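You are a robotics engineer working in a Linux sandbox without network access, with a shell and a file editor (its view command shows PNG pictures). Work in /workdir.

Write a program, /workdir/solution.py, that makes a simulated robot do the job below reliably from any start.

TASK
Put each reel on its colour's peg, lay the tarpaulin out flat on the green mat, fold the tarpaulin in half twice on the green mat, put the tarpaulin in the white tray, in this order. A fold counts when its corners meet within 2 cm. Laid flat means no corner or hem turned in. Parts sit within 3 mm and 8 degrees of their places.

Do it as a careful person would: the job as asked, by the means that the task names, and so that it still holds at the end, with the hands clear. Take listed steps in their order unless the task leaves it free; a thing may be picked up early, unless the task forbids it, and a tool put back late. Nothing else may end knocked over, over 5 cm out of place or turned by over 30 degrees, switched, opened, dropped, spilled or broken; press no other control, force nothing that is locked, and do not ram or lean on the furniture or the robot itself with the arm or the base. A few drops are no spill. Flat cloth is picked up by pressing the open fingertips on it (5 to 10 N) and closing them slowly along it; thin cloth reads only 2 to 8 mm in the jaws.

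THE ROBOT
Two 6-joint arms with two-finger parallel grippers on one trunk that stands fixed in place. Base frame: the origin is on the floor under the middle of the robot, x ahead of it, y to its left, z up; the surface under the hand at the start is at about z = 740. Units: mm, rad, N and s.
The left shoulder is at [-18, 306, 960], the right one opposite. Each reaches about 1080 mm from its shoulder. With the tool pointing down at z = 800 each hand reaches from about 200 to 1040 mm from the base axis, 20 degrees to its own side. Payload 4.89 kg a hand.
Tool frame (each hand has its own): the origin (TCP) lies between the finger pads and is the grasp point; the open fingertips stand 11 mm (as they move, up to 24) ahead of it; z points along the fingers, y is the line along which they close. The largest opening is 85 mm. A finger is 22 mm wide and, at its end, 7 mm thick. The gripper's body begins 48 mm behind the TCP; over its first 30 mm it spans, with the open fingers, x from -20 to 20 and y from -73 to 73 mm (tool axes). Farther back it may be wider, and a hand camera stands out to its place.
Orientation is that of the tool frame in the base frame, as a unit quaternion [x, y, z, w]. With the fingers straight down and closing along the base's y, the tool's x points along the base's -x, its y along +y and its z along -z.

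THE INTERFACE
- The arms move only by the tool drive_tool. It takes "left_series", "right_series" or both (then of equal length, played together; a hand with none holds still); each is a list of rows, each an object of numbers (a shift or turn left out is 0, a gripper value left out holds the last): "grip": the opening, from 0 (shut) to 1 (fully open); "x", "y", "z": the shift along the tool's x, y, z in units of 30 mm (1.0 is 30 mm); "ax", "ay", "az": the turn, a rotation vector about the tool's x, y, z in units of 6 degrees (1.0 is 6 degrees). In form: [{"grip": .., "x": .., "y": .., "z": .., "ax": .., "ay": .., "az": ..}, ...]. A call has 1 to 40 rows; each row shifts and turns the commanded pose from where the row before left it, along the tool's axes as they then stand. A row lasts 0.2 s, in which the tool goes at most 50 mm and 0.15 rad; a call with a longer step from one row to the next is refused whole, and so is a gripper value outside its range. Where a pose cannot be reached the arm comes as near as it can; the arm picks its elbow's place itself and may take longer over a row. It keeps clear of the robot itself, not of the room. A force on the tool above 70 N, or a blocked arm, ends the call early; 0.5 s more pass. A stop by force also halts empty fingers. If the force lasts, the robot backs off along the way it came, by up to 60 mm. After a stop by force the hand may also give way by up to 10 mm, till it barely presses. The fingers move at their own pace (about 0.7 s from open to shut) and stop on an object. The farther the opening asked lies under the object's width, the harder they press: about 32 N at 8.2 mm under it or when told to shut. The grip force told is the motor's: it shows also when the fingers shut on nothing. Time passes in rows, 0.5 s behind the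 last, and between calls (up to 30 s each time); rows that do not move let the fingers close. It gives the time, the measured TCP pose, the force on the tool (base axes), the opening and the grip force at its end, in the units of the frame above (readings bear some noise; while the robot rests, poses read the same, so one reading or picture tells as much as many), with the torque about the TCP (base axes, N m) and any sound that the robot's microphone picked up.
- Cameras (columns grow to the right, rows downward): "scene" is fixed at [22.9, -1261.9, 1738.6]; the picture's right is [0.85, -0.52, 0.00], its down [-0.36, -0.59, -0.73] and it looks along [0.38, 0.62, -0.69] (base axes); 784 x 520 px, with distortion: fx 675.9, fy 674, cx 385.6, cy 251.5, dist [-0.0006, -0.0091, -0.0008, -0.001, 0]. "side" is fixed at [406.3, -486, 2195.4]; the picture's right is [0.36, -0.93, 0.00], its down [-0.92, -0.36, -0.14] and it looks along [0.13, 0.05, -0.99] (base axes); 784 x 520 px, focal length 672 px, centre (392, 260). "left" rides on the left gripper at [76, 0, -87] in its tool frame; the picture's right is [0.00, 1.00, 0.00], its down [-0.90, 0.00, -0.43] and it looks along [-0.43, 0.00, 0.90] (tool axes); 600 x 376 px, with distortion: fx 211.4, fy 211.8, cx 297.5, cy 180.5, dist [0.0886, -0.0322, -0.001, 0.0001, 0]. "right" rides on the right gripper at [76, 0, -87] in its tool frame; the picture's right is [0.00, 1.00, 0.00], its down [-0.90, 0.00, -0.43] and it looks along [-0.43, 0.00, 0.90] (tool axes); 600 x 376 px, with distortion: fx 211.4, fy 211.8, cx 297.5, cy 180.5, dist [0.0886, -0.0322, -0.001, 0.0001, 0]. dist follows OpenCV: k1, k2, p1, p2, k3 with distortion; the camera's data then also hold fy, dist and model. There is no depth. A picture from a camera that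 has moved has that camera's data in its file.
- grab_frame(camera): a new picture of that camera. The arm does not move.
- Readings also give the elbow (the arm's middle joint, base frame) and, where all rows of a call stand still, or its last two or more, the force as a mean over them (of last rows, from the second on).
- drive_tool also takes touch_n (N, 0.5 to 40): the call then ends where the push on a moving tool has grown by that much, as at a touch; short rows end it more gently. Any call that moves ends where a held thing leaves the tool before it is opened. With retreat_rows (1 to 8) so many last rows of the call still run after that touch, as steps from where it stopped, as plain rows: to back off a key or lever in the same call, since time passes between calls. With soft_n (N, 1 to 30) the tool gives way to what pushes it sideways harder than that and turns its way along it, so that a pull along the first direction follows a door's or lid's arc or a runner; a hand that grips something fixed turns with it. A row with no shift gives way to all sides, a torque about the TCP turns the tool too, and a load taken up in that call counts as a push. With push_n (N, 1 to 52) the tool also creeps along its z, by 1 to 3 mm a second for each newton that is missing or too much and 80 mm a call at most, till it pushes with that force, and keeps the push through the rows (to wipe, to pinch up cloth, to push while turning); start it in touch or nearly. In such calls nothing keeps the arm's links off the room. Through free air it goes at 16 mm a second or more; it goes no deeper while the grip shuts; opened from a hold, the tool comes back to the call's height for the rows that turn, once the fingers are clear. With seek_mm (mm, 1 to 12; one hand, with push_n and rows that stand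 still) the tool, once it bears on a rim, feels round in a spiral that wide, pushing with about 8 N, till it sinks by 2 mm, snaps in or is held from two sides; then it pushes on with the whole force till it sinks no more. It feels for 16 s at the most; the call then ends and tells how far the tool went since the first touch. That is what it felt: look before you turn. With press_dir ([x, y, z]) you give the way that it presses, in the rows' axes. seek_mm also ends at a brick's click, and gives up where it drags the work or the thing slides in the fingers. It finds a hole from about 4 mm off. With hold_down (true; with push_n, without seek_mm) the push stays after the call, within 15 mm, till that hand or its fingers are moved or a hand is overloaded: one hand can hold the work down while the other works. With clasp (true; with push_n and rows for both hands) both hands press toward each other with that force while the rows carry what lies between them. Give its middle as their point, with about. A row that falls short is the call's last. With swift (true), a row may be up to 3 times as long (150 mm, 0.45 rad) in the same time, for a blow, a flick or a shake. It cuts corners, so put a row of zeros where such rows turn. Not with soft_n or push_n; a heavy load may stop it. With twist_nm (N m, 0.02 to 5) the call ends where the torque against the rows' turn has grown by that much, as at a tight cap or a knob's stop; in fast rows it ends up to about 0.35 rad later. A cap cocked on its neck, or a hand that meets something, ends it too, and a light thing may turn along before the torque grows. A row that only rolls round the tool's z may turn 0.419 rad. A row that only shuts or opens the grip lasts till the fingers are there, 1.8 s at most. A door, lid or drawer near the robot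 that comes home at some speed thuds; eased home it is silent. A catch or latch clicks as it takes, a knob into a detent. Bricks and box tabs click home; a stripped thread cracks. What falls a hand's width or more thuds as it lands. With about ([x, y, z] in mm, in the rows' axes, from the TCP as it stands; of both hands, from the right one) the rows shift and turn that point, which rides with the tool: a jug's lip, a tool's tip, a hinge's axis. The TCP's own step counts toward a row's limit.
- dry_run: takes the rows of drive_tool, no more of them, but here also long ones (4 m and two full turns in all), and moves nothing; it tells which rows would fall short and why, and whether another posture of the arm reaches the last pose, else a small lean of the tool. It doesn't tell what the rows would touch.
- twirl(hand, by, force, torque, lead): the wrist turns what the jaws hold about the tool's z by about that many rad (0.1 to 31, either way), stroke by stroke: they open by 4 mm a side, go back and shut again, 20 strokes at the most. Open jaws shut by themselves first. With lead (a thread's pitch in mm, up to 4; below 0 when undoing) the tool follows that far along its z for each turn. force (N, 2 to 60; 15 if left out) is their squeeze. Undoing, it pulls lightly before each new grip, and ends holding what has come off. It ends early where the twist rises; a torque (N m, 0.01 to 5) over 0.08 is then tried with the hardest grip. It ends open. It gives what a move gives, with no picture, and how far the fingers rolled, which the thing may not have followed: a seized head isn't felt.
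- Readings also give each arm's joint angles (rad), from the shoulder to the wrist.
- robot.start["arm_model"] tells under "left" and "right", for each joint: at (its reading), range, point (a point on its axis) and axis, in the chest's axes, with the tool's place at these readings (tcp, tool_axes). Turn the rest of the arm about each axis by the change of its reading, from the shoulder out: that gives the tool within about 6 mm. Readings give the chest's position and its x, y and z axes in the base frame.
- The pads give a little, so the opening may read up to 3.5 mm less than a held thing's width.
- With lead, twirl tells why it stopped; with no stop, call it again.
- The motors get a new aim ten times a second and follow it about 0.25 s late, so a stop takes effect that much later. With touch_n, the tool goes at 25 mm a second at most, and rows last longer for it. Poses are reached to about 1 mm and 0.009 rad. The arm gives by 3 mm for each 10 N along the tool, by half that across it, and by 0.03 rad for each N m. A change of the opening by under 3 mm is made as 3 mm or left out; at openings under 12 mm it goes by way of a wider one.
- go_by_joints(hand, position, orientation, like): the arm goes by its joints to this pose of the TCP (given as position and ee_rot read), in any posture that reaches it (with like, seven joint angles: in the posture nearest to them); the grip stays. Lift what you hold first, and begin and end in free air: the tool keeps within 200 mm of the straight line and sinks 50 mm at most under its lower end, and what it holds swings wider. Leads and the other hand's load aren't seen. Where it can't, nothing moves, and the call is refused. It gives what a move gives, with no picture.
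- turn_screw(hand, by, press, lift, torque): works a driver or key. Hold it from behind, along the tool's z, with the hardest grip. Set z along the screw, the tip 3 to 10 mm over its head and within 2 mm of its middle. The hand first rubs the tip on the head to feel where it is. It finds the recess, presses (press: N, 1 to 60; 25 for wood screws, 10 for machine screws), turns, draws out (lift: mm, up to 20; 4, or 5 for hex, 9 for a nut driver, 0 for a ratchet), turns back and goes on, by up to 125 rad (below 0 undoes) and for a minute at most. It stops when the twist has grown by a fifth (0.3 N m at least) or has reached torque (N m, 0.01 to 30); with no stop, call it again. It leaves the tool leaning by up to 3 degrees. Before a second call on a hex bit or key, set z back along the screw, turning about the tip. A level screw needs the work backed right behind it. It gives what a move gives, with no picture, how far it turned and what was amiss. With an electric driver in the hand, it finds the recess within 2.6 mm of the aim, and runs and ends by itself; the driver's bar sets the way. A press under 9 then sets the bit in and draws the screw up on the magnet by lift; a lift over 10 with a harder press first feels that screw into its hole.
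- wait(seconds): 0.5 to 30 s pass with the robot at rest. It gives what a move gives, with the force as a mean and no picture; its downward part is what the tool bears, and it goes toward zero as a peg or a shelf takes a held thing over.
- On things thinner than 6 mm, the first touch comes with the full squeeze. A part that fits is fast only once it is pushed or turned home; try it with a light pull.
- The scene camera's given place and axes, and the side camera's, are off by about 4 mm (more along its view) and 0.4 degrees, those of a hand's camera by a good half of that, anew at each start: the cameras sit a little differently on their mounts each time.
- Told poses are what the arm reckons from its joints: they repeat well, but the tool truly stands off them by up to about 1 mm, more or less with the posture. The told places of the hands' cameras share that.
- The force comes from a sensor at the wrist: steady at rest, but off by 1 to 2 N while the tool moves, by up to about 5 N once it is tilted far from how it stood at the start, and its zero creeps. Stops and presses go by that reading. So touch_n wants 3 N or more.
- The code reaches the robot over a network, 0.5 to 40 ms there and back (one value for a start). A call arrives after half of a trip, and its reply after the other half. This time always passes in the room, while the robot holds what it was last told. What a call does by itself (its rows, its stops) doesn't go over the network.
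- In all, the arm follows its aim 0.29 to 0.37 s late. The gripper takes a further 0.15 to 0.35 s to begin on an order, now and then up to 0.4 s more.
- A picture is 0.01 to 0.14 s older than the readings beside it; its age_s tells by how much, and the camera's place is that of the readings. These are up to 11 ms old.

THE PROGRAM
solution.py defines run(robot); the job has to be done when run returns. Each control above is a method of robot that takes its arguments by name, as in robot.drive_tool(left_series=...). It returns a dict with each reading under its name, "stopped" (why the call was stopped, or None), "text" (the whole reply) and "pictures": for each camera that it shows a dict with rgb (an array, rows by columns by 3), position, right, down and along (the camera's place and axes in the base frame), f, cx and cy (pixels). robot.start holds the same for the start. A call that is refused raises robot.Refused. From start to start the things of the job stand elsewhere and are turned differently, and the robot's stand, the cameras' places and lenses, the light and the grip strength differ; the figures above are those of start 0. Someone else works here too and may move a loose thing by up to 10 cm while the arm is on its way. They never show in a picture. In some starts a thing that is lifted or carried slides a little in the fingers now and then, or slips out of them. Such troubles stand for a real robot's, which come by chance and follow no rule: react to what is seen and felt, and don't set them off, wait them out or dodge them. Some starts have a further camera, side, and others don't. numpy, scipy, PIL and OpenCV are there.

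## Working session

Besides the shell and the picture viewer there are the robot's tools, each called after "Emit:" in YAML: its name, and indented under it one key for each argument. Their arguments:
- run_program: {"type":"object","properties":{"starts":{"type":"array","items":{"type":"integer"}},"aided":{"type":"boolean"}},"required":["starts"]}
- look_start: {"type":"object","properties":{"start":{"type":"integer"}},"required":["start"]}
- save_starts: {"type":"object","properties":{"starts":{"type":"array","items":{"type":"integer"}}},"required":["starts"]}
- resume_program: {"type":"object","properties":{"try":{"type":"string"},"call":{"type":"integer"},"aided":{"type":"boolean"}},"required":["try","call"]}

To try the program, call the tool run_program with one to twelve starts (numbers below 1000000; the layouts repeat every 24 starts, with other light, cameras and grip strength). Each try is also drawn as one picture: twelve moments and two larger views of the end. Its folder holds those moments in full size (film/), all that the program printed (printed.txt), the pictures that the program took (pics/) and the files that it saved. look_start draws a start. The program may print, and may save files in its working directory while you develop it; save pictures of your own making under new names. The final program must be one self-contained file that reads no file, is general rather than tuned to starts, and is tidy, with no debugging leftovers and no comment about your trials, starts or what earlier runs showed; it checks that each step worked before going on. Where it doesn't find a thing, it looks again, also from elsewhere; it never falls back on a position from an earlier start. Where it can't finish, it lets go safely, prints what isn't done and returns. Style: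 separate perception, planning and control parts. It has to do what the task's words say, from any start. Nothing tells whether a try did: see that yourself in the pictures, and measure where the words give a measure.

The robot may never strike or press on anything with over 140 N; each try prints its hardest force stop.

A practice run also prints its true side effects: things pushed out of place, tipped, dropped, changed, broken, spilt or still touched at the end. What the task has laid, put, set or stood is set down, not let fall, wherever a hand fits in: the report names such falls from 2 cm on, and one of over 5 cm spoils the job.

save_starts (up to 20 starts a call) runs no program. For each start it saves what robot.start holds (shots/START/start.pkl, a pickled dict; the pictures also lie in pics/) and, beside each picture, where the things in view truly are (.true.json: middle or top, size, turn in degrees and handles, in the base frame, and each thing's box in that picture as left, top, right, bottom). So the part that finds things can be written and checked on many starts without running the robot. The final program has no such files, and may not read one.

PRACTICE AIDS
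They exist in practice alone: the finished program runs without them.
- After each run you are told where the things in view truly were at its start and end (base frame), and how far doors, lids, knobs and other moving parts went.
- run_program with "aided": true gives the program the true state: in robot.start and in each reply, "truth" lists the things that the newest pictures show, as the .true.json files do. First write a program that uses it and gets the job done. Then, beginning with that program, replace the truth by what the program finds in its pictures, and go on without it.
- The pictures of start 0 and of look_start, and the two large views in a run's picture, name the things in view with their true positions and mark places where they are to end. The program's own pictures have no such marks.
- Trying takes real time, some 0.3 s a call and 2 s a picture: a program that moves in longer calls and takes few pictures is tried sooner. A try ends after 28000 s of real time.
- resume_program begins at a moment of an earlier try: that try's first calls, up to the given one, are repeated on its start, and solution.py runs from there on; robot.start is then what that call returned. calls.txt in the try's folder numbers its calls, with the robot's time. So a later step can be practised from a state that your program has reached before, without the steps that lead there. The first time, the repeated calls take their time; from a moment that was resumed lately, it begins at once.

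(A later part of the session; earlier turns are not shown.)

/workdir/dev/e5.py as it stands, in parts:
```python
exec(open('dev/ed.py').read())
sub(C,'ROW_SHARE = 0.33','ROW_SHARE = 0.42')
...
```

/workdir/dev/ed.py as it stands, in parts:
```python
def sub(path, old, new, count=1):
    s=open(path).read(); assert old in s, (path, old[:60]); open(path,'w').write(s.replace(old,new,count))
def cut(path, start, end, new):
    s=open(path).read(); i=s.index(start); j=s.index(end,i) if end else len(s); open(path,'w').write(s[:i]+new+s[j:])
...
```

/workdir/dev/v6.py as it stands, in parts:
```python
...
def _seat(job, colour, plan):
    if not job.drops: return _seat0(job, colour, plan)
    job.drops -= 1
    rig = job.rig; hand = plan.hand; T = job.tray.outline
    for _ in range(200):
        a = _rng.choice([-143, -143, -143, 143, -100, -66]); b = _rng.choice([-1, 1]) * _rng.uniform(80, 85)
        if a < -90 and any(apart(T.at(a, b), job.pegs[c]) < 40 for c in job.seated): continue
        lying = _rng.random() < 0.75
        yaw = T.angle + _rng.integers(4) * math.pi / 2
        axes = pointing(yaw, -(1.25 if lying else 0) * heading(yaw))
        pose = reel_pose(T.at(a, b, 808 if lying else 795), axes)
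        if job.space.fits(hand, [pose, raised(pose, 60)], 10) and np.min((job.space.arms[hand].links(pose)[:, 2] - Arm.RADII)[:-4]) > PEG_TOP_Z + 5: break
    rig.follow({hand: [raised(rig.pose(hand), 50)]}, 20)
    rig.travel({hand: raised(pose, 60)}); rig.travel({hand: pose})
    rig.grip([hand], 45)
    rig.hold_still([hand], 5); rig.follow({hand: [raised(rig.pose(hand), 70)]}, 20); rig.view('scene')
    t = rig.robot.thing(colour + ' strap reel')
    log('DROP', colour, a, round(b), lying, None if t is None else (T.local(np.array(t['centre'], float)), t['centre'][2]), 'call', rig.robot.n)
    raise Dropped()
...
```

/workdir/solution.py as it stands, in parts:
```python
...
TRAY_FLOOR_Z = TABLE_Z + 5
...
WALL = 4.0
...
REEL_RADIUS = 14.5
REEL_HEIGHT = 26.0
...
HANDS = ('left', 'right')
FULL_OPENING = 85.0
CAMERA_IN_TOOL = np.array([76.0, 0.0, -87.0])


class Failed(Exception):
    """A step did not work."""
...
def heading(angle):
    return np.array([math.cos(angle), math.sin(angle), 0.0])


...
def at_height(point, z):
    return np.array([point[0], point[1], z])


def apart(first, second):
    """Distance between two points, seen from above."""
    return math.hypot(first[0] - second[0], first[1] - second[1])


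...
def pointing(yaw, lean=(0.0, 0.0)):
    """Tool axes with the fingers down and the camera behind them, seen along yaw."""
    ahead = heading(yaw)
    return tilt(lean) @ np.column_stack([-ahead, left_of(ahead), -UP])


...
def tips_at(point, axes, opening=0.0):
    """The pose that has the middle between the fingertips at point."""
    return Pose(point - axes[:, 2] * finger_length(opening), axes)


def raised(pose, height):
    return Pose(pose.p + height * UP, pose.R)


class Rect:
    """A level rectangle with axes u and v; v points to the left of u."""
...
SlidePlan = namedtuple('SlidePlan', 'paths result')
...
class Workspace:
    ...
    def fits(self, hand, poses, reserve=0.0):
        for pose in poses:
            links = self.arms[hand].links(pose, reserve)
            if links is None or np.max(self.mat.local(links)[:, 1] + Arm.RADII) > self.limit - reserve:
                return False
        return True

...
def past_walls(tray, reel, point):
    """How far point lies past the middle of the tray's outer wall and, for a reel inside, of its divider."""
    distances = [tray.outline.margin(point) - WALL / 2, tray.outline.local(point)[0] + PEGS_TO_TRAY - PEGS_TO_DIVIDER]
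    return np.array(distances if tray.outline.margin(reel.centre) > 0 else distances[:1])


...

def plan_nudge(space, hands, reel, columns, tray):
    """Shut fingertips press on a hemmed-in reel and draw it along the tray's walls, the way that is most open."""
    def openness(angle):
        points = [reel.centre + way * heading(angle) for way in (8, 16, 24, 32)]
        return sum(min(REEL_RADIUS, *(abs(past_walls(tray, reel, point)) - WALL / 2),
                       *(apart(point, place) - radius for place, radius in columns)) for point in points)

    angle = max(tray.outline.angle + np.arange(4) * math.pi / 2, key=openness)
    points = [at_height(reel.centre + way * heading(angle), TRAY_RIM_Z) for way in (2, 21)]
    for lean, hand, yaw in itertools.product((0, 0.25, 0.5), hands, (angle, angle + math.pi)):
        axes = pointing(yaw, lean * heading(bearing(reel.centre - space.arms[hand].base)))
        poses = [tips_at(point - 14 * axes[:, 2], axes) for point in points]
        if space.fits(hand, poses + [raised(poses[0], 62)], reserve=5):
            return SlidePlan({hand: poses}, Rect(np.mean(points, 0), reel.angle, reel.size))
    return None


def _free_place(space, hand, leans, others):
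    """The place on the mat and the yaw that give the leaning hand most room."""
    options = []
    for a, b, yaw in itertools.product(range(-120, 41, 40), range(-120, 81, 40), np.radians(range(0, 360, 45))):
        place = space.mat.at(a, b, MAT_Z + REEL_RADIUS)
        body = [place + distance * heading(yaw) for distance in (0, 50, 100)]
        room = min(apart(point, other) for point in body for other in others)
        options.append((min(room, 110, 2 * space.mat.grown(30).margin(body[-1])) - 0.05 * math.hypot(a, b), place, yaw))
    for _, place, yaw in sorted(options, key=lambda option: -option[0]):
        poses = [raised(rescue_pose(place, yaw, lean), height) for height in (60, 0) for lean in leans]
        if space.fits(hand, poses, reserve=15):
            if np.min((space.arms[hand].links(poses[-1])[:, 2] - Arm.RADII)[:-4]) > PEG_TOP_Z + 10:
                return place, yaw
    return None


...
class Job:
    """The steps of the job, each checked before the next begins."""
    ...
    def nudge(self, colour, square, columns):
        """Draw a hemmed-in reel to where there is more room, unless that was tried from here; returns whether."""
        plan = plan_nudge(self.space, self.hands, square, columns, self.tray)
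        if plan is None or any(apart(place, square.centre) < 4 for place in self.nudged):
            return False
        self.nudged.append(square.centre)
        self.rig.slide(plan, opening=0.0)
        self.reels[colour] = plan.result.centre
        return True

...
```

```bash
cd /workdir; for s in 0 5 4 10 8 1 2 13; do echo "=== $s"; grep -E "^(DROP|LOCAL|NUDGE|ONPEG|GAVEUP|PRINT)" runs/056_start$s/log.txt | cut -c1-110; done | head -230
```

```text
=== 0
DROP black -143 85 False (array([-144.4,   85.1]), 758.0) call 39
LOCAL black [-145.6   85.8] 45 True [361.0, -516.0, 758.0]
NUDGE black True [-145.6   85.8] tray [[ 402.7 -678.2] -45.1 [330. 210.]] [430.0, -706.0, 745.0]
LOCAL black [-145.3   85.3] 45 True [360.0, -516.0, 758.0]
NUDGE black False [-145.3   85.3] tray [[ 402.8 -678. ] -45.1 [330. 210.]] [430.0, -706.0, 745.0]
PRINT The black reel: the fingers cannot get round it.
LOCAL black [-145.6   85.6] 99 False [360.0, -516.0, 758.0]
NUDGE black False [-145.6   85.6] tray [[ 403.  -678.3] -45.1 [330. 210.]] [430.0, -706.0, 745.0]
PRINT The black reel: the fingers cannot get round it.
LOCAL black [-145.4   85.1] 96 False [360.0, -516.0, 758.0]
NUDGE black False [-145.4   85.1] tray [[ 402.9 -678.3] -45.1 [330. 210.]] [430.0, -706.0, 745.0]
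PRINT The black reel: the fingers cannot get round it.
LOCAL black [-145.6   85.7] 45 True [360.0, -516.0, 758.0]
NUDGE black False [-145.6   85.7] tray [[ 402.6 -678.2] -45.1 [330. 210.]] [430.0, -706.0, 745.0]
PRINT The black reel: the fingers cannot get round it.
LOCAL black [-145.8   85.7] 45 True [360.0, -516.0, 758.0]
NUDGE black False [-145.8   85.7] tray [[ 402.8 -678.3] -45.1 [330. 210.]] [430.0, -706.0, 745.0]
PRINT The black reel: the fingers cannot get round it.
LOCAL black [-144.7   85.3] 99 False [360.0, -516.0, 758.0]
NUDGE black False [-144.7   85.3] tray [[ 402.7 -678.2] -45.1 [330. 210.]] [430.0, -706.0, 745.0]
PRINT The black reel: the fingers cannot get round it.
LOCAL black [-145.5   85.6] 45 True [360.0, -516.0, 758.0]
NUDGE black False [-145.5   85.6] tray [[ 402.7 -678.3] -45.1 [330. 210.]] [430.0, -706.0, 745.0]
PRINT The black reel: the fingers cannot get round it.
LOCAL black [-145.7   85.2] 96 False [360.0, -516.0, 758.0]
NUDGE black False [-145.7   85.2] tray [[ 403.1 -678.4] -45.1 [330. 210.]] [430.0, -706.0, 745.0]
PRINT The black reel: the fingers cannot get round it.
LOCAL black [-145.6   85.2] 45 True [360.0, -516.0, 758.0]
NUDGE black False [-145.6   85.2] tray [[ 402.5 -678.2] -45.1 [330. 210.]] [430.0, -706.0, 745.0]
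PRINT The black reel: the fingers cannot get round it.
LOCAL black [-145.5   85.6] 45 True [360.0, -516.0, 758.0]
NUDGE black False [-145.5   85.6] tray [[ 402.7 -678.4] -45.1 [330. 210.]] [430.0, -706.0, 745.0]
PRINT The black reel: the fingers cannot get round it.
LOCAL black [-145.6   85.6] 45 True [360.0, -516.0, 758.0]
NUDGE black False [-145.6   85.6] tray [[ 402.8 -678.2] -45.1 [330. 210.]] [430.0, -706.0, 745.0]
PRINT The black reel: the fingers cannot get round it.
LOCAL black [-145.6   85.7] 45 True [360.0, -516.0, 758.0]
NUDGE black False [-145.6   85.7] tray [[ 402.8 -678.2] -45.1 [330. 210.]] [430.0, -706.0, 745.0]
PRINT The black reel: the fingers cannot get round it.
LOCAL black [-145.6   85.7] 45 True [360.0, -516.0, 758.0]
NUDGE black False [-145.6   85.7] tray [[ 402.7 -678.1] -45.1 [330. 210.]] [430.0, -706.0, 745.0]
PRINT The black reel: the fingers cannot get round it.
GAVEUP black the black reel could not be put on its peg
DROP green -143 81 True (array([-152.8,   83.4]), 785.0) call 115
LOCAL green [-153.    82.7] 99 False [354.0, -511.0, 785.0]
NUDGE green True [-153.    82.7] tray [[ 402.8 -678.3] -45.1 [330. 210.]] [430.0, -706.0, 745.0]
LOCAL green [-140.3   91. ] 93 False [364.0, -519.0, 785.0]
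NUDGE green True [-140.3   91. ] tray [[ 403.  -678.4] -45.1 [330. 210.]] [430.0, -706.0, 745.0]
LOCAL green [-147.9   77.6] 108 False [350.0, -524.0, 785.0]
NUDGE green True [-147.9   77.6] tray [[ 402.7 -678.3] -45.1 [330. 210.]] [430.0, -706.0, 745.0]
LOCAL green [-132.4   47.8] 45 True [343.0, -551.0, 758.0]
ONPEG green
DROP yellow -143 -84 True (array([-144.9,  -57.2]), 758.0) call 180
LOCAL yellow [-145.6  -56.5] 45 True [260.0, -616.0, 758.0]
NUDGE yellow False [-145.6  -56.5] tray [[ 402.8 -678.8] -45.1 [330. 210.]] [430.0, -706.0, 745.0]
ONPEG yellow
DROP red -66 85 False (array([-66.5,  85.1]), 758.0) call 220
LOCAL red [-67.   86.3] 45 True [416.0, -571.0, 758.0]
NUDGE red True [-67.   86.3] tray [[ 402.7 -678.2] -45.1 [330. 210.]] [430.0, -706.0, 745.0]
LOCAL red [-67.4  86.2] 45 True [416.0, -571.0, 758.0]
NUDGE red False [-67.4  86.2] tray [[ 402.7 -678.2] -45.1 [330. 210.]] [430.0, -706.0, 745.0]
PRINT The red reel: the fingers cannot get round it.
LOCAL red [-67.   86.2] 45 True [416.0, -571.0, 758.0]
NUDGE red False [-67.   86.2] tray [[ 402.7 -678.2] -45.1 [330. 210.]] [430.0, -706.0, 745.0]
PRINT The red reel: the fingers cannot get round it.
LOCAL red [-66.9  85.9] 45 True [416.0, -571.0, 758.0]
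NUDGE red False [-66.9  85.9] tray [[ 402.7 -678.2] -45.1 [330. 210.]] [430.0, -706.0, 745.0]
PRINT The red reel: the fingers cannot get round it.
LOCAL red [-67.1  86. ] 45 True [416.0, -571.0, 758.0]
NUDGE red False [-67.1  86. ] tray [[ 402.7 -678.2] -45.1 [330. 210.]] [430.0, -706.0, 745.0]
PRINT The red reel: the fingers cannot get round it.
LOCAL red [-66.9  86.2] 45 True [416.0, -571.0, 758.0]
NUDGE red False [-66.9  86.2] tray [[ 402.7 -678.2] -45.1 [330. 210.]] [430.0, -706.0, 745.0]
PRINT The red reel: the fingers cannot get round it.
LOCAL red [-66.9  86.1] 45 True [416.0, -571.0, 758.0]
NUDGE red False [-66.9  86.1] tray [[ 402.7 -678.2] -45.1 [330. 210.]] [430.0, -706.0, 745.0]
PRINT The red reel: the fingers cannot get round it.
LOCAL red [-67.   85.9] 45 True [416.0, -571.0, 758.0]
NUDGE red False [-67.   85.9] tray [[ 402.7 -678.2] -45.1 [330. 210.]] [430.0, -706.0, 745.0]
PRINT The red reel: the fingers cannot get round it.
LOCAL red [-67.2  86.1] 45 True [416.0, -571.0, 758.0]
NUDGE red False [-67.2  86.1] tray [[ 402.7 -678.2] -45.1 [330. 210.]] [430.0, -706.0, 745.0]
PRINT The red reel: the fingers cannot get round it.
LOCAL red [-67.1  85.9] 45 True [416.0, -571.0, 758.0]
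NUDGE red False [-67.1  85.9] tray [[ 402.7 -678.2] -45.1 [330. 210.]] [430.0, -706.0, 745.0]
PRINT The red reel: the fingers cannot get round it.
LOCAL red [-67.2  86.3] 45 True [416.0, -571.0, 758.0]
NUDGE red False [-67.2  86.3] tray [[ 402.7 -678.2] -45.1 [330. 210.]] [430.0, -706.0, 745.0]
PRINT The red reel: the fingers cannot get round it.
LOCAL red [-66.8  86.3] 45 True [416.0, -571.0, 758.0]
NUDGE red False [-66.8  86.3] tray [[ 402.7 -678.2] -45.1 [330. 210.]] [430.0, -706.0, 745.0]
PRINT The red reel: the fingers cannot get round it.
LOCAL red [-67.3  86. ] 45 True [416.0, -571.0, 758.0]
NUDGE red False [-67.3  86. ] tray [[ 402.7 -678.2] -45.1 [330. 210.]] [430.0, -706.0, 745.0]
PRINT The red reel: the fingers cannot get round it.
LOCAL red [-67.1  86. ] 45 True [416.0, -571.0, 758.0]
NUDGE red False [-67.1  86. ] tray [[ 402.7 -678.2] -45.1 [330. 210.]] [430.0, -706.0, 745.0]
PRINT The red reel: the fingers cannot get round it.
GAVEUP red the red reel could not be put on its peg
=== 5
DROP black -143 -83 False (array([-142.5,  -82.9]), 758.0) call 33
LOCAL black [-146.2  -85.2] 3 False [523.0, -128.0, 758.0]
NUDGE black True [-146.2  -85.2] tray [[664.1 -44.4] 0.1 [330. 210.]] [703.0, -45.0, 745.0]
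LOCAL black [-146.1  -84.9] 3 False [523.0, -128.0, 758.0]
NUDGE black False [-146.1  -84.9] tray [[664.1 -44.2] 0.0 [330. 210.]] [703.0, -45.0, 745.0]
PRINT The black reel: the fingers cannot get round it.
LOCAL black [-146.5  -85.7] 0 False [523.0, -128.0, 758.0]
NUDGE black False [-146.5  -85.7] tray [[663.9 -44.2] 0.0 [330. 210.]] [703.0, -45.0, 745.0]
PRINT The black reel: the fingers cannot get round it.
LOCAL black [-146.1  -85.8] 0 False [523.0, -128.0, 758.0]
NUDGE black False [-146.1  -85.8] tray [[664.1 -44.4] 0.0 [330. 210.]] [703.0, -45.0, 745.0]
PRINT The black reel: the fingers cannot get round it.
LOCAL black [-146.7  -85.4] 3 False [523.0, -128.0, 758.0]
NUDGE black False [-146.7  -85.4] tray [[663.8 -44.2] 0.0 [330. 210.]] [703.0, -45.0, 745.0]
PRINT The black reel: the fingers cannot get round it.
LOCAL black [-146.7  -85.2] 3 False [523.0, -128.0, 758.0]
NUDGE black False [-146.7  -85.2] tray [[664.4 -44.4] 0.0 [330. 210.]] [703.0, -45.0, 745.0]
PRINT The black reel: the fingers cannot get round it.
LOCAL black [-146.6  -85.5] 3 False [523.0, -128.0, 758.0]
NUDGE black False [-146.6  -85.5] tray [[664.1 -44.4] 0.0 [330. 210.]] [703.0, -45.0, 745.0]
PRINT The black reel: the fingers cannot get round it.
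LOCAL black [-146.8  -85.6] 3 False [523.0, -128.0, 758.0]
NUDGE black False [-146.8  -85.6] tray [[664.3 -44.3] 0.0 [330. 210.]] [703.0, -45.0, 745.0]
PRINT The black reel: the fingers cannot get round it.
LOCAL black [-146.6  -86.4] 87 False [523.0, -128.0, 758.0]
NUDGE black False [-146.6  -86.4] tray [[664.2 -44.1] 0.0 [330. 210.]] [703.0, -45.0, 745.0]
PRINT The black reel: the fingers cannot get round it.
LOCAL black [-146.5  -85.1] 3 False [523.0, -128.0, 758.0]
NUDGE black False [-146.5  -85.1] tray [[664.  -44.3] 0.0 [330. 210.]] [703.0, -45.0, 745.0]
PRINT The black reel: the fingers cannot get round it.
LOCAL black [-146.2  -85.6] 0 False [523.0, -128.0, 758.0]
NUDGE black False [-146.2  -85.6] tray [[664.1 -44.1] 0.0 [330. 210.]] [703.0, -45.0, 745.0]
PRINT The black reel: the fingers cannot get round it.
LOCAL black [-146.4  -85.6] 3 False [523.0, -128.0, 758.0]
NUDGE black False [-146.4  -85.6] tray [[664.1 -44.1] 0.0 [330. 210.]] [703.0, -45.0, 745.0]
PRINT The black reel: the fingers cannot get round it.
LOCAL black [-146.8  -85.1] 3 False [523.0, -128.0, 758.0]
NUDGE black False [-146.8  -85.1] tray [[664.2 -44.3] 0.0 [330. 210.]] [703.0, -45.0, 745.0]
PRINT The black reel: the fingers cannot get round it.
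LOCAL black [-146.   -85.8] 0 False [523.0, -128.0, 758.0]
NUDGE black False [-146.   -85.8] tray [[663.9 -44.4] 0.0 [330. 210.]] [703.0, -45.0, 745.0]
PRINT The black reel: the fingers cannot get round it.
GAVEUP black the black reel could not be put on its peg
DROP green -100 81 False (array([-99.9,  82.4]), 763.0) call 125
PRINT The green reel: it is no longer where it was seen.
LOCAL green [-105.6   83.5] 0 True [564.0, 38.0, 763.0]
NUDGE green True [-105.6   83.5] tray [[665.3 -45.3] 0.0 [330. 210.]] [703.0, -45.0, 745.0]
LOCAL green [-106.4   77.5] 0 True [563.0, 32.0, 763.0]
NUDGE green True [-106.4   77.5] tray [[665.6 -45.3] 0.0 [330. 210.]] [703.0, -45.0, 745.0]
LOCAL green [-106.3   75.9] 0 True [563.0, 30.0, 763.0]
PRINT The green reel: stopped in row 6 (left hand): the held thing left the tool; the commanded pose is now th
ONPEG green
DROP yellow -143 84 True (array([-145.3,   76.2]), 760.0) call 188
LOCAL yellow [-145.5   68.8] 4 False [520.0, 31.0, 760.0]
PRINT The yellow reel: the fingers missed it.
LOCAL yellow [ 13.4 346.4] 46 False [681.0, 307.0, 756.0]
ONPEG yellow
DROP red -143 -85 False (array([-142.4,  -85.3]), 784.0) call 246
LOCAL red [-143.2  -72. ] 1 False [522.0, -130.0, 784.0]
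PRINT The red reel: the fingers missed it.
LOCAL red [-133.1  -56.6] 15 False [522.0, -129.0, 784.0]
PRINT The red reel: the fingers missed it.
LOCAL red [-142.3  -65.9] 78 False [522.0, -129.0, 784.0]
NUDGE red True [-142.3  -65.9] tray [[660.1 -66.8] -0.3 [330. 210.]] [703.0, -45.0, 745.0]
LOCAL red [-133.9  -54.6] 0 False [520.0, -128.0, 784.0]
PRINT The red reel: the fingers missed it.
LOCAL red [-143.2  -64.2] 0 False [520.0, -128.0, 784.0]
PRINT The red reel: it slipped out of the fingers.
LOCAL red [-145.5  -81.2] 0 False [521.0, -130.0, 784.0]
NUDGE red False [-145.5  -81.2] tray [[663.5 -52.1] 0.2 [330. 210.]] [705.0, -43.0, 745.0]
PRINT The red reel: the fingers cannot get round it.
LOCAL red [-146.1  -81.3] 0 False [521.0, -130.0, 784.0]
NUDGE red False [-146.1  -81.3] tray [[663.5 -52. ] 0.2 [330. 210.]] [705.0, -43.0, 745.0]
PRINT The red reel: the fingers cannot get round it.
LOCAL red [-146.3  -81.5] 0 False [521.0, -130.0, 784.0]
NUDGE red False [-146.3  -81.5] tray [[663.5 -52. ] 0.2 [330. 210.]] [705.0, -43.0, 745.0]
PRINT The red reel: the fingers cannot get round it.
LOCAL red [-145.1  -73.9] 0 False [521.0, -130.0, 784.0]
PRINT The red reel: the fingers missed it.
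LOCAL red [-144.8  -80.7] 0 False [522.0, -130.0, 784.0]
NUDGE red False [-144.8  -80.7] tray [[663.4 -51.7] 0.2 [330. 210.]] [705.0, -43.0, 745.0]
PRINT The red reel: the fingers cannot get round it.
LOCAL red [-145.3  -73.2] 0 False [522.0, -130.0, 784.0]
ONPEG red
=== 4
DROP black -143 85 False (array([-142.9,   85.2]), 758.0) call 33
LOCAL black [-142.5   85. ] 0 True [572.0, 40.0, 758.0]
NUDGE black True [-142.5   85. ] tray [[714.8 -45.6] -0.0 [330. 210.]] [753.0, -45.0, 745.0]
LOCAL black [-142.7   85.3] 0 True [572.0, 40.0, 758.0]
NUDGE black False [-142.7   85.3] tray [[714.7 -45.6] -0.0 [330. 210.]] [753.0, -45.0, 745.0]
PRINT The black reel: the fingers cannot get round it.
LOCAL black [-142.6   85.1] 0 True [572.0, 40.0, 758.0]
NUDGE black False [-142.6   85.1] tray [[715.  -45.7] -0.0 [330. 210.]] [753.0, -45.0, 745.0]
PRINT The black reel: the fingers cannot get round it.
LOCAL black [-142.6   85.1] 0 True [572.0, 40.0, 758.0]
NUDGE black False [-142.6   85.1] tray [[714.8 -45.5] -0.0 [330. 210.]] [753.0, -45.0, 745.0]
PRINT The black reel: stopped in row 7 (left hand): the held thing left the tool; the commanded pose is now th
ONPEG black
DROP green 143 85 True (array([50.2, 36.5]), 760.0) call 101
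LOCAL green [50.5 38.7] 24 False [765.0, -9.0, 760.0]
PRINT The green reel: it slipped out of the fingers.
LOCAL green [57.2 34. ] 21 False [772.0, -13.0, 760.0]
ONPEG green
DROP yellow -143 83 False (array([-143. ,   82.3]), 758.0) call 161
LOCAL yellow [-142.9   82.6] 0 True [572.0, 37.0, 758.0]
NUDGE yellow True [-142.9   82.6] tray [[714.7 -45.5] -0.0 [330. 210.]] [753.0, -45.0, 745.0]
LOCAL yellow [-143.    82.4] 0 True [572.0, 37.0, 758.0]
NUDGE yellow False [-143.    82.4] tray [[715.  -45.3] -0.1 [330. 210.]] [753.0, -45.0, 745.0]
ONPEG yellow
DROP red -66 80 False (array([-65.1,  80.8]), 758.0) call 213
LOCAL red [-65.   79.8] 0 True [650.0, 35.0, 758.0]
NUDGE red True [-65.   79.8] tray [[714.9 -45.2] -0.1 [330. 210.]] [753.0, -45.0, 745.0]
LOCAL red [-65.2  79.8] 0 True [650.0, 35.0, 758.0]
NUDGE red False [-65.2  79.8] tray [[714.8 -44.7] -0.1 [330. 210.]] [753.0, -45.0, 745.0]
ONPEG red
=== 10
DROP black -66 -83 False (array([-66.2, -84.5]), 758.0) call 33
LOCAL black [-66.6 -84.1] 0 True [648.0, -229.0, 758.0]
NUDGE black True [-66.6 -84.1] tray [[ 715.7 -144.3] 0.1 [330. 210.]] [753.0, -145.0, 745.0]
LOCAL black [-54.4 -48.6] 0 True [660.0, -193.0, 758.0]
ONPEG black
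DROP green -100 82 False (array([-100.2,   83.4]), 763.0) call 86
LOCAL green [-105.2   84.7] 78 False [614.0, -61.0, 763.0]
NUDGE green True [-105.2   84.7] tray [[ 715.8 -145.2] 0.1 [330. 210.]] [753.0, -145.0, 745.0]
LOCAL green [-105.4   81.2] 24 False [614.0, -65.0, 763.0]
NUDGE green False [-105.4   81.2] tray [[ 716.  -145.2] 0.1 [330. 210.]] [753.0, -145.0, 745.0]
ONPEG green
DROP yellow -66 -84 False (array([-65.7, -84.5]), 758.0) call 140
LOCAL yellow [-65.6 -84.6] 0 True [649.0, -229.0, 758.0]
```

```bash
cd /workdir; grep -v -i "dry" runs/056_start4/log.txt | cut -c1-200 | sed -n '/^DROP black/,/^ONPEG black/p' | head -90; cat dev/src/d_control.py
```

```text
DROP black -143 85 False (array([-142.9,   85.2]), 758.0) call 33
  #34 t68.9 r118 12 rows {} ('l', [692.1, 157.1, 1124.5], [-0.1, 0.3, -1.0], 85.1) 
  #35 grab left
  #36 t71.6 r123 9 rows {} ('l', [629.7, -7.7, 826.0], [-0.1, 0.5, -0.6], 85.1) 
  #37 grab left
LOCAL black [-142.5   85. ] 0 True [572.0, 40.0, 758.0]
RESCUE black [[572.4  39.5] 0.0 [29. 29.]] True
SLIDE {'left': (array([572.4,  37.5]), array([572.3,  18.5]))} [[572.4  28. ] 0.0 [29. 29.]]
  #38 t74.4 r130 9 rows {} ('l', [572.8, 37.3, 876.1], [0.1, 0.1, -1.1], 0.0) 
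  #39 t75.6 r132 3 rows {} ('l', [571.6, 37.3, 819.3], [0.1, 0.9, 0.1], 0.0) 
  #40 t77.0 r135 4 rows {'push_n': 5.0} ('l', [571.6, 37.9, 811.0], [-0.7, 0.1, -0.3], 0.0) 
  #41 t78.5 r137 4 rows {'push_n': 5.0} ('l', [571.7, 37.9, 802.6], [-0.3, 0.8, -0.7], 0.0) 
  #42 t79.9 r139 4 rows {'push_n': 5.0} ('l', [571.5, 37.9, 794.5], [0.0, 0.4, 0.7], 0.0) 
  #43 t81.3 r144 4 rows {'push_n': 5.0} ('l', [571.5, 37.9, 794.5], [-0.8, 1.3, 4.8], 0.0) 
PRESS 0.0 5.0 {'l': (array([-0.8,  1.3,  4.8]), array([  70., -100.,    0.]), np.float64(28.3), 0)}
  #44 t82.3 r146 2 rows {'push_n': 5.0} ('l', [572.1, 18.4, 795.2], [-2.5, 2.2, 8.1], 0.0) 
  #45 t83.3 r149 2 rows {} ('l', [572.7, 18.7, 825.6], [-0.5, 0.5, -1.2], 0.0) 
NUDGE black True [-142.5   85. ] tray [[714.8 -45.6] -0.0 [330. 210.]] [753.0, -45.0, 745.0]
  #46 t85.8 r152 9 rows {} ('l', [632.1, -19.0, 825.4], [-0.6, 0.1, -0.3], 85.1) 
  #47 grab left
LOCAL black [-142.7   85.3] 0 True [572.0, 40.0, 758.0]
RESCUE black [[572.1  39.8] 0.0 [29. 29.]] True
NUDGE black False [-142.7   85.3] tray [[714.7 -45.6] -0.0 [330. 210.]] [753.0, -45.0, 745.0]
PRINT The black reel: the fingers cannot get round it.
  #48 t88.5 r157 9 rows {} ('l', [691.9, 158.3, 1125.4], [0.0, 0.5, -1.0], 85.1) 
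  #49 grab left
  #50 t91.2 r163 9 rows {} ('l', [631.1, -8.2, 825.5], [-0.5, 0.6, -0.4], 85.1) 
  #51 grab left
LOCAL black [-142.6   85.1] 0 True [572.0, 40.0, 758.0]
RESCUE black [[572.5  39.5] 0.0 [29. 29.]] True
NUDGE black False [-142.6   85.1] tray [[715.  -45.7] -0.0 [330. 210.]] [753.0, -45.0, 745.0]
PRINT The black reel: the fingers cannot get round it.
  #52 t94.0 r168 9 rows {} ('l', [690.2, 158.3, 1124.8], [-0.6, 0.3, -0.8], 85.1) 
  #53 grab left
  #54 t96.7 r174 9 rows {} ('l', [629.8, -6.6, 825.2], [-0.7, 1.0, 0.0], 85.1) 
  #55 grab left
LOCAL black [-142.6   85.1] 0 True [572.0, 40.0, 758.0]
RESCUE black [[572.3  39.7] 0.0 [29. 29.]] True
NUDGE black False [-142.6   85.1] tray [[714.8 -45.5] -0.0 [330. 210.]] [753.0, -45.0, 745.0]
TAKE left [577.3  34.7 775.5] 135.0 true [[572.0, 40.0, 758.0]]
  #56 t102.4 r184 24 rows {} ('l', [577.0, 35.4, 822.9], [-0.4, 0.7, -0.5], 35.3) 
  #57 t104.9 r189 4 rows {'touch_n': 8} ('l', [577.6, 34.6, 784.6], [-0.9, 0.2, 0.4], 35.3) STOP stopped in row 4 (left hand): the force on the tool changed by as much as was asked; the commanded pose
  #58 t106.7 r192 1 rows {} ('l', [577.8, 34.8, 785.5], [-0.4, 1.5, 2.8], 28.7) 
  #59 t108.0 r194 3 rows {} ('l', [577.2, 34.7, 830.8], [-0.5, -0.3, -0.6], 28.7) 
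  #60 t112.2 r202 18 rows {} ('l', [706.0, 326.9, 831.6], [-0.8, 0.3, -0.1], 28.7) 
  #61 t113.4 r204 3 rows {} ('l', [705.8, 326.7, 792.4], [-0.4, 1.1, 0.0], 28.7) 
  #62 t114.7 r207 5 rows {'touch_n': 3} ('l', [706.3, 326.7, 782.5], [-0.3, 0.5, 0.8], 28.7) STOP stopped in row 4 (left hand): the force on the tool changed by as much as was asked; the commanded pos
  #63 t116.0 r209 1 rows {} ('l', [706.2, 326.7, 782.5], [-0.6, 0.9, 0.0], 43.9) 
  #64 t117.0 r210 2 rows {} ('l', [706.3, 326.6, 826.0], [-1.2, 0.5, -1.0], 43.9) 
  #65 t120.0 r214 12 rows {} ('l', [706.8, 402.7, 825.6], [-0.3, 0.0, -0.7], 85.1) 
  #66 grab left
TAKE left [713.6 326.2 771. ] 90.0 true [[714.0, 327.0, 755.0]]
  #67 t121.8 r218 2 rows {} ('l', [713.6, 326.0, 817.8], [-0.1, 1.2, -0.5], 50.5) 
  #68 t124.3 r222 4 rows {'touch_n': 8} ('l', [713.5, 325.9, 771.6], [0.2, 0.5, 0.2], 50.5) 
  #69 t126.3 r225 1 rows {} ('l', [713.5, 325.9, 771.6], [0.3, 0.4, 0.2], 28.7) 
  #70 t127.5 r227 3 rows {} ('l', [714.6, 326.4, 818.3], [-0.4, 0.8, -1.0], 28.7) 
  #71 t129.3 r230 20 rows {} ('l', [673.2, 206.4, 818.1], [0.0, 0.7, -1.0], 20.8) STOP stopped in row 7 (left hand): the held thing left the tool; the commanded pose is now the measured one
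PRINT The black reel: stopped in row 7 (left hand): the held thing left the tool; the commanded pose is now the measured one.
  #72 t130.2 r233 1 rows {} ('l', [673.1, 206.2, 828.6], [-0.4, 0.6, -1.0], 20.8) ('r', [423.1, -228.1, 1039.6], [0.0, 0.6, -0.5], 85.1) 
  #73 t133.2 r237 12 rows {} ('l', [690.8, 156.4, 1124.2], [-0.4, 0.4, -0.9], 85.1) 
  #74 grab left
  #75 t137.1 r243 15 rows {} ('l', [649.9, 315.6, 827.0], [-0.4, 0.1, 0.1], 85.1) 
  #76 grab left
TAKE left [687.8 250.3 771. ] 120.0 true [[688.0, 251.0, 755.0]]
  #77 t138.2 r247 2 rows {} ('l', [687.7, 250.2, 817.6], [-0.1, 1.0, -0.1], 50.5) 
  #78 t140.7 r249 4 rows {'touch_n': 8} ('l', [687.7, 250.3, 770.7], [-0.5, 0.5, 0.3], 50.5) 
  #79 t142.7 r253 1 rows {} ('l', [687.8, 250.3, 770.7], [-0.3, 0.6, 0.5], 28.7) 
  #80 t143.9 r255 3 rows {} ('l', [687.4, 250.2, 817.9], [-0.6, 0.2, -0.6], 28.7) 
  #81 t148.2 r263 18 rows {} ('l', [591.2, -43.4, 816.6], [-0.7, 0.9, -0.6], 28.7) 
  #82 grab left
  #83 t149.6 r268 4 rows {} ('l', [588.8, -119.0, 817.2], [-0.3, 0.5, -0.3], 28.7) 
  #84 t150.5 r270 1 rows {} ('l', [589.7, -118.6, 817.2], [-0.5, 0.1, -0.7], 28.7) 
  #85 t153.3 r275 10 rows {'touch_n': 4} ('l', [589.9, -119.0, 773.8], [-0.8, 0.7, 0.1], 28.7) STOP stopped in row 10 (left hand): the force on the tool changed by as much as was asked; the commanded 
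SEAT True [ 589.8 -119.   774. ] [ 0.1 -0.  -0.2]
  #86 t154.5 r277 1 rows {} ('l', [589.9, -119.0, 773.8], [-0.8, 0.8, -0.6], 37.6) 
  #87 t155.7 r278 3 rows {} ('l', [590.1, -119.1, 826.8], [-0.4, 0.8, -1.2], 37.6) 
  #88 grab left
ONPEG black
# ======================================================================
# Control
# ======================================================================

SLIDE_FORCE = 5.0
CLOSING_ROWS = 6
RELEASE_OPENING = 26.0
SHALLOW_GRIP = 14.0
PINCH_FORCE = 7.0
TENSION = 2.5
FREE_STEP = 40.0
CARRY_STEP = 20.0
LAY_STEP = 18.0
LAYER_READING = 0.83


def rows_along(starts, paths, step, swing=0.141):
    """Rows for drive_tool that take the hands through their poses together, at most step mm and swing rad a row."""
    rows = {hand: [] for hand in paths}
    now = dict(starts)
    for goals in zip(*paths.values()):
        goals = dict(zip(paths, goals))
        spins = {hand: Rotation.from_matrix(now[hand].R.T @ goal.R).as_rotvec() for hand, goal in goals.items()}
        count = max(math.ceil(max(length(goal.p - now[hand].p) / step, length(spins[hand]) / swing, 1))
                    for hand, goal in goals.items())
        for hand, goal in goals.items():
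            axes, shift, spin = now[hand].R, (goal.p - now[hand].p) / count, spins[hand] / count
            for _ in range(count):
                values = [*(axes.T @ shift / 30), *(np.degrees(spin) / 6)]
                rows[hand].append(dict(zip(('x', 'y', 'z', 'ax', 'ay', 'az'), map(float, values))))
                axes = axes @ turn(spin)
        now = goals
    return rows


class Rig:
    """The robot's hands and cameras."""

    def __init__(self, robot):
        self.robot = robot
        self.readings = dict(robot.start)
        self.mounts = {}
        self.space = None

    def pose(self, hand):
        return Pose(np.array(self.readings[f'{hand}_position'], float),
                    Rotation.from_quat(self.readings[f'{hand}_ee_rot']).as_matrix())

    def opening(self, hand):
        return self.readings[f'{hand}_opening']

    def force(self, hand):
        return np.array(self.readings[f'{hand}_force'], float)

    def tips(self, hand):
        pose = self.pose(hand)
        return pose.p + pose.R[:, 2] * finger_length(self.opening(hand))

    def view(self, camera):
        reply = self.robot.grab_frame(camera=camera)
        self.readings.update(reply)
        return View(camera, reply['pictures'][camera]).remounted(self.mounts.get(camera, np.zeros(6)))

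    def drive(self, rows, **options):
        """Play the rows; returns why they were stopped, or None."""
        for first in range(0, len(next(iter(rows.values()))), 40):
            series = {f'{hand}_series': part[first:first + 40] for hand, part in rows.items()}
            self.readings.update(self.robot.drive_tool(**series, **options))
            if self.readings['stopped']:
                return self.readings['stopped']
        return None

    def follow(self, paths, step=FREE_STEP, opening=None, **options):
        rows = rows_along({hand: self.pose(hand) for hand in paths}, paths, step)
        if opening is not None:
            for part in rows.values():
                part[0]['grip'] = opening / FULL_OPENING
        return self.drive(rows, **options)

    def keeps_to(self, paths, step):
        """Follow the paths; returns whether the hands got to their ends, but for the drift of a long way."""
        ends = {hand: path[-1] for hand, path in paths.items()}
        allowed = 8 + 0.04 * self.miss(ends)
        return not self.follow(paths, step) and self.miss(ends) < allowed

    def hold_still(self, hands, rows, **options):
        return self.drive({hand: [{'x': 0.0} for _ in range(rows)] for hand in hands}, **options)

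    def grip(self, hands, opening, **options):
        return self.drive({hand: [{'grip': opening / FULL_OPENING}] for hand in hands}, **options)

    def rise(self, hands, opening=None):
        """Straight up till the fingertips are clear of everything on the table."""
        heights = {hand: max(0.0, PEG_TOP_Z + 25 - self.tips(hand)[2]) for hand in hands}
        if max(heights.values()) > 8:
            self.follow({hand: [raised(self.pose(hand), heights[hand])] for hand in hands}, 25, opening)

    def travel(self, goals, opening=None):
        """Go through free air to {hand: pose}, with the other arm out of the way."""
        routes = self.space.routes({hand: self.pose(hand) for hand in goals}, goals)
        self.make_room(routes)
        if len(goals) == 2 and min(self.space.gap(dict(zip(routes, poses))) for poses in zip(*routes.values())) < 5:
            for hand in goals:
                self.park(hand, [self.pose(other_hand(hand))])
            routes = self.space.routes({hand: self.pose(hand) for hand in goals}, goals)
        laden = opening is None and any(map(self.holds_reel, goals))
        stopped = self.follow(routes, CARRY_STEP if laden else FREE_STEP, opening)
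        if not stopped and self.miss(goals) > 4:
            stopped = self.follow({hand: [goal] for hand, goal in goals.items()})
        if stopped or self.miss(goals) > 4:
            raise Failed(stopped or 'a hand did not get to its place')

    def miss(self, goals):
        return max(length(self.pose(hand).p - goal.p) for hand, goal in goals.items())

    def make_room(self, paths, room=50):
        """If only one hand has a path, park the other arm unless it leaves that much room."""
        if len(paths) == 2:
            return
        (hand, poses), = paths.items()
        other = other_hand(hand)
        idle = self.pose(other)
        if min(self.space.gap({hand: pose, other: idle}) for pose in poses) < room or idle.p[2] < TABLE_Z + 220:
            self.park(other, poses + [self.pose(hand)])

    def park(self, hand, other_poses):
        self.rise([hand])
        now = self.pose(hand)
        goal = self.space.parking(hand, now, other_hand(hand), other_poses)
        self.follow(self.space.routes({hand: now}, {hand: goal}), opening=FULL_OPENING)

    def look(self, hands, point, height, yaw, ahead=0.0):
        """A picture of point from above, by the first of the hands that gets there, or None."""
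        for hand in hands:
            pose = self.space.look_pose(hand, point, height, yaw, ahead)
            if pose:
                self.rise(HANDS)
                self.travel({hand: pose}, FULL_OPENING)
                return self.view(hand)
        return None

    def press(self, poses, opening, force):
        """Set the fingertips on what lies at {hand: pose}, and press."""
        self.travel({hand: raised(pose, 62) for hand, pose in poses.items()}, opening)
        if self.follow({hand: [raised(pose, 5)] for hand, pose in poses.items()}, 20):
            raise Failed('a hand met something on its way down')
        for _ in range(5):
            self.hold_still(poses, 4, push_n=force)
            if all(-self.force(hand) @ pose.R[:, 2] > 0.6 * force for hand, pose in poses.items()):
                return
        raise Failed('the fingertips did not come to bear on anything')

    def slide(self, plan, opening=SLIDE_OPENING):
        self.make_room(plan.paths)
        self.press({hand: poses[0] for hand, poses in plan.paths.items()}, opening, SLIDE_FORCE)
        paths = {hand: [Pose(at_height(pose.p, self.pose(hand).p[2]), pose.R) for pose in poses[1:]]
                 for hand, poses in plan.paths.items()}
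        self.follow(paths, 16, push_n=SLIDE_FORCE)
        self.rise(paths)

    def pinch(self, plan):
        """Gather the cloth between the fingers; returns whether every hand holds it."""
        self.press({hand: raised(tips_at(spot, plan.axes[hand], FOLD_OPENING), 11 * abs(plan.axes[hand][2, 0]))
                    for hand, spot in plan.spots.items()}, FOLD_OPENING, PINCH_FORCE)
        openings = np.linspace(FOLD_OPENING, 0, CLOSING_ROWS + 1)[1:]
        rows = [{'grip': float(opening / FULL_OPENING), 'x': 0.001} for opening in openings] + [{'x': 0.0}] * 3
        self.drive({hand: rows for hand in plan.spots}, push_n=PINCH_FORCE)
        return self.holds_cloth(plan.spots)

    def holds_cloth(self, hands, least=1.2):
        return all(least < self.opening(hand) < 14 for hand in hands)

    def unpinch(self, plan):
        """Spread the gathered cloth out again and let go of it."""
        rows = [{'grip': float(opening / FULL_OPENING), 'x': 0.001}
                for opening in np.linspace(0, FOLD_OPENING, 6)[1:]] + [{'x': 0.0}] * 3
        self.drive({hand: rows for hand in plan.spots}, push_n=SLIDE_FORCE)
        self.rise(plan.spots)

    def tauten(self, spots):
        """Move the hands apart till the cloth between them is taut; returns the shift of each."""
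        middle = np.mean(list(spots.values()), 0)
        outward = {hand: unit(spot - middle) for hand, spot in spots.items()}
        starts = {hand: self.pose(hand) for hand in spots}
        shift = 0.0
        while shift < 7 and -np.mean([self.force(hand) @ way for hand, way in outward.items()]) < TENSION:
            shift += 1.0
            self.follow({hand: [Pose(start.p + shift * outward[hand], start.R)] for hand, start in starts.items()})
        return {hand: shift * way for hand, way in outward.items()}

    def carry(self, paths):
        """Take the held cloth along the paths, with a halt before it comes down; returns whether it is still held.

        If it is not, the hands go back the way they came.
        """
        paths = {hand: [self.pose(hand)] + path for hand, path in paths.items()}
        lead = next(iter(paths))
        points = np.array([pose.p for pose in paths[lead]])
        halt = np.flatnonzero(points[:, 2] > points[:, 2].max() - 5)[-1] + 1
        for part in (slice(1, halt), slice(halt, None)):
            if not (self.keeps_to({hand: path[part] for hand, path in paths.items()}, LAY_STEP)
                    and self.holds_cloth(paths)):
                away = np.linalg.norm(points - self.pose(lead).p, axis=1)
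                leg = np.argmin(away[:-1] + away[1:] - np.linalg.norm(np.diff(points, axis=0), axis=1))
                self.follow({hand: path[leg::-1] for hand, path in paths.items()}, LAY_STEP)
                return False
        return True

    def tent(self, plan):
        """Lift the pinched cloth a little and draw it taut; returns the paths for the rest of the track."""
        paths = {hand: track_poses(at_height(self.tips(hand), spot[2]), self.pose(hand).R, plan.direction, plan.track)
                 for hand, spot in plan.spots.items()}
        if self.follow({hand: path[:1] for hand, path in paths.items()}, LAY_STEP) or not self.holds_cloth(paths):
            return None
        shifts = self.tauten(plan.spots)
        return {hand: [Pose(pose.p + shifts[hand], pose.R) for pose in path[1:]] for hand, path in paths.items()}

    def put_back(self, plan):
        """Lower the pinched cloth to where it was taken, and let go of it."""
        self.follow({hand: [raised(self.pose(hand), MAT_Z + 12 - self.tips(hand)[2])] for hand in plan.spots}, 15)
        self.grip(plan.spots, FOLD_OPENING)
        self.rise(plan.spots)

    def let_slip(self, hands, opening):
        """Open the leaning fingers a little and draw them back, so that the cloth's end sinks flat."""
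        self.grip(hands, opening)
        poses = {hand: self.pose(hand) for hand in hands}
        self.follow({hand: [Pose(pose.p - 70 * pose.R[:, 2], pose.R)] for hand, pose in poses.items()}, 12)

    def reaches(self, paths):
        """Whether the hands can keep to the paths, once they are at their beginnings, without meeting the robot."""
        now = {hand: self.pose(hand) for hand in paths}
        routes = self.space.routes(now, {hand: path[0] for hand, path in paths.items()})
        rows = rows_along(now, {hand: routes[hand] + path[1:] for hand, path in paths.items()}, math.inf, math.inf)
        text = self.robot.dry_run(**{f'{hand}_series': part for hand, part in rows.items()})['text']
        short = [int(numbers.split()[-1]) for numbers in re.findall(r'short: row ([\d, ]*\d)', text)]
        return max(short, default=0) < len(next(iter(routes.values())))

    def take_hem(self, plan, layers):
        """Scoop up the hem that juts out over the table's edge; returns whether so many layers are held."""
        stations = scoop(plan.grasp)
        self.rise(HANDS)
        self.travel({hand: path[0] for hand, path in hem_paths(plan.grips, stations).items()}, FULL_OPENING)
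        for part, step in ((stations[1:3], 15), (stations[3:], 8)):
            if not self.keeps_to(hem_paths(plan.grips, part), step):
                raise Failed('a hand did not get under the hem')
        self.work_jaws(plan.grips, closing(plan.grasp)[1:])
        return self.holds_cloth(plan.grips, layers * LAYER_READING)

    def leave_hem(self, plan):
        """Undo take_hem."""
        self.work_jaws(plan.grips, closing(plan.grasp)[-2::-1])
        self.follow(hem_paths(plan.grips, scoop(plan.grasp)[-2::-1]), 15)

    def lay_hem(self, plan):
        """Open the jaws over the lower fingers and draw these out nearly level, so that no layer falls short."""
        end = plan.stations[-1]
        self.work_jaws(plan.grips, [end._replace(opening=BAY_RELEASE * share) for share in (0.4, 0.7, 1)])
        away = [Station(end.point - back * heading(end.angle) + height * UP, end.angle, end.lean, BAY_RELEASE)
                for back, height in ((32, 2), (60, 45))]
        self.follow(hem_paths(plan.grips, away), 12)

    def work_jaws(self, grips, stations):
        rows = rows_along({hand: self.pose(hand) for hand in grips}, hem_paths(grips, stations), 20)
        for part in rows.values():
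            for row, station in zip(part, stations):
                row['grip'] = station.opening / FULL_OPENING
            part += [{'x': 0.0}] * 2
        self.drive(rows)

    def take_reel(self, hand, pose, opening=REEL_OPENING, spare=3.0):
        """Come down on the reel, grip it and lift it; a touch may stop the hand up to spare mm short of pose."""
        lift = REEL_CARRY_Z - MAT_Z - REEL_HEIGHT / 2
        self.travel({hand: raised(pose, lift)}, opening)
        self.follow({hand: [pose]}, 12, touch_n=8)
        short = self.pose(hand).p[2] - pose.p[2]
        if short < spare:
            self.grip([hand], REEL_GRIP)
        gripped = self.holds_reel(hand)
        if not gripped:
            self.grip([hand], opening)
        if self.follow({hand: [raised(pose, lift + short)]}, 20) or not self.holds_reel(hand):
            raise Failed('it slipped out of the fingers' if gripped else 'the fingers missed it')

    def holds_reel(self, hand):
        return REEL_HEIGHT - 2.5 < self.opening(hand) < 2 * REEL_RADIUS + 3

    def holds_reel_by_its_ends(self, hand):
        return self.opening(hand) < REEL_HEIGHT + 1

    def seat_reel(self, hand, pose):
        """Lower the reel over the peg, feeling for it if need be; returns whether it went all the way down."""
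        above = Pose(at_height(pose.p, self.pose(hand).p[2]), pose.R)
        self.travel({hand: above})
        self.follow({hand: [above]})
        for attempt in range(4):
            self.follow({hand: [raised(pose, -3)]}, 5, touch_n=4 + attempt)
            left = self.pose(hand).p[2] - pose.p[2]
            if left < 4 or not self.holds_reel(hand):
                return left < 4
            if attempt == 1 and left > PEG_TOP_Z - TRAY_FLOOR_Z - 4:
                self.hold_still([hand], 3, push_n=6, seek_mm=4, press_dir=list(-pose.R[2]))
        return False

    def set_down(self, hand, pose=None):
        """Lower what the hand holds, over pose if one is given, till it touches; let go and rise."""
        if pose:
            self.travel({hand: Pose(at_height(pose.p, self.pose(hand).p[2]), pose.R)})
            self.follow({hand: [raised(pose, SHALLOW_GRIP + 6)]}, 15)
        self.follow({hand: [raised(self.pose(hand), MAT_Z - self.tips(hand)[2])]}, 6, touch_n=3)
        self.grip([hand], REEL_RELEASE + 6)
        self.rise([hand])


def other_hand(hand):
    return HANDS[1 - HANDS.index(hand)]
```

```bash
cd /workdir; cp -r dev/src dev/src_ctx13a; cat > /tmp/e1.py <<'EOF'
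exec(open('dev/ed.py').read())
cut(C, 'def plan_nudge(', 'def _free_place(', '''def plan_nudge(space, hands, reel, columns, tray, repeats):
    """A corner of the shut fingertips hooks into a hemmed-in reel's bore, or rolls it, along one of the tray's walls.

    The two ways that are most open take turns.
    """
    def openness(angle):
        points = [reel.centre + way * heading(angle) for way in (8, 16, 24, 32)]
        return sum(min(REEL_RADIUS, *(abs(past_walls(tray, reel, point)) - WALL / 2),
                       *(apart(point, place) - radius for place, radius in columns)) for point in points)

    angles = np.roll(sorted(tray.outline.angle + np.arange(4) * math.pi / 2, key=openness)[:1:-1], repeats)
    for angle, lean, hand, slant in itertools.product(angles, (0.6, 0.45), hands, np.radians([45, -45, 135, -135])):
        axes = pointing(angle + slant, -lean * heading(angle))
        corner = -axes[:, :2] @ (np.sign(axes[2, :2]) * FINGERTIPS / 2)
        points = [at_height(reel.centre + way * heading(angle), TRAY_FLOOR_Z + REEL_HEIGHT - 6) for way in (0, 24)]
        poses = [tips_at(point - corner - 24 * axes[:, 2], axes) for point in points]
        if space.fits(hand, poses + [raised(poses[0], 62)], reserve=5):
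            return SlidePlan({hand: poses}, Rect(np.mean(points, 0), reel.angle, reel.size))
    return None


''')
sub(A, "FULL_OPENING = 85.0\n", "FULL_OPENING = 85.0\nFINGERTIPS = np.array([22.0, 14.0])\n")
sub(E, '''        """Draw a hemmed-in reel to where there is more room, unless that was tried from here; returns whether."""
        plan = plan_nudge(self.space, self.hands, square, columns, self.tray)
        if plan is None or any(apart(place, square.centre) < 4 for place in self.nudged):
            return False
''', '''        """Draw a hemmed-in reel to where there is more room, unless that has failed here; returns whether it did."""
        repeats = sum(apart(place, square.centre) < 4 for place in self.nudged)
        plan = plan_nudge(self.space, self.hands, square, columns, self.tray, repeats)
        if plan is None or repeats > 2:
            return False
''')
EOF
python3 /tmp/e1.py; cat dev/ed.py; cat dev/build.sh; sed -i 's/lying = _rng.random() < 0.75/lying = _rng.random() < 0.5/; s/_rng.uniform(80, 85)/_rng.uniform(83, 86)/' dev/v6.py; cat >> dev/v6.py <<'EOF'
_pop0 = Job.put_on_peg
def _pop(job, colour):
    if getattr(job, 'gave', 0): raise Failed('skipped')
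    try: _pop0(job, colour)
    except Failed: job.gave = 1; raise
Job.put_on_peg = _pop
EOF
dev/build.sh dev/v6.py; python3 -c "import ast;ast.parse(open('solution.py').read())"
```

```text
def sub(path, old, new, count=1):
    s=open(path).read(); assert old in s, (path, old[:60]); open(path,'w').write(s.replace(old,new,count))
def cut(path, start, end, new):
    s=open(path).read(); i=s.index(start); j=s.index(end,i) if end else len(s); open(path,'w').write(s[:i]+new+s[j:])
A,B,C,D,E,Z=['/workdir/dev/src/'+n for n in ('a_head.py','b_perception.py','c_planning.py','d_control.py','e_job.py','z_harness.py')]
#!/bin/bash
# build.sh [variant file] : dev build ; build.sh final : clean build
cd /workdir
if [ "$1" = final ]; then cat dev/src/[a-e]_*.py > solution.py; else cat dev/src/[a-e]_*.py dev/src/z_harness.py ${1:-dev/v0.py} > solution.py; fi
python3 -c "import ast;ast.parse(open('/workdir/solution.py').read())" && wc -l solution.py; date
2084 solution.py
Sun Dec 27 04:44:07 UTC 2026
```

```bash
cd /workdir; python3 - <<'EOF'
exec(open('dev/ed.py').read())
sub(C, "for way in (0, 24)]", "for way in (0, 12)]")
sub(C, "Rect(np.mean(points, 0), reel.angle, reel.size))", "Rect(points[1], reel.angle, reel.size))")
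EOF
dev/build.sh dev/v6.py
```

```text
2084 solution.py
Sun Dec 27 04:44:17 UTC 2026
```

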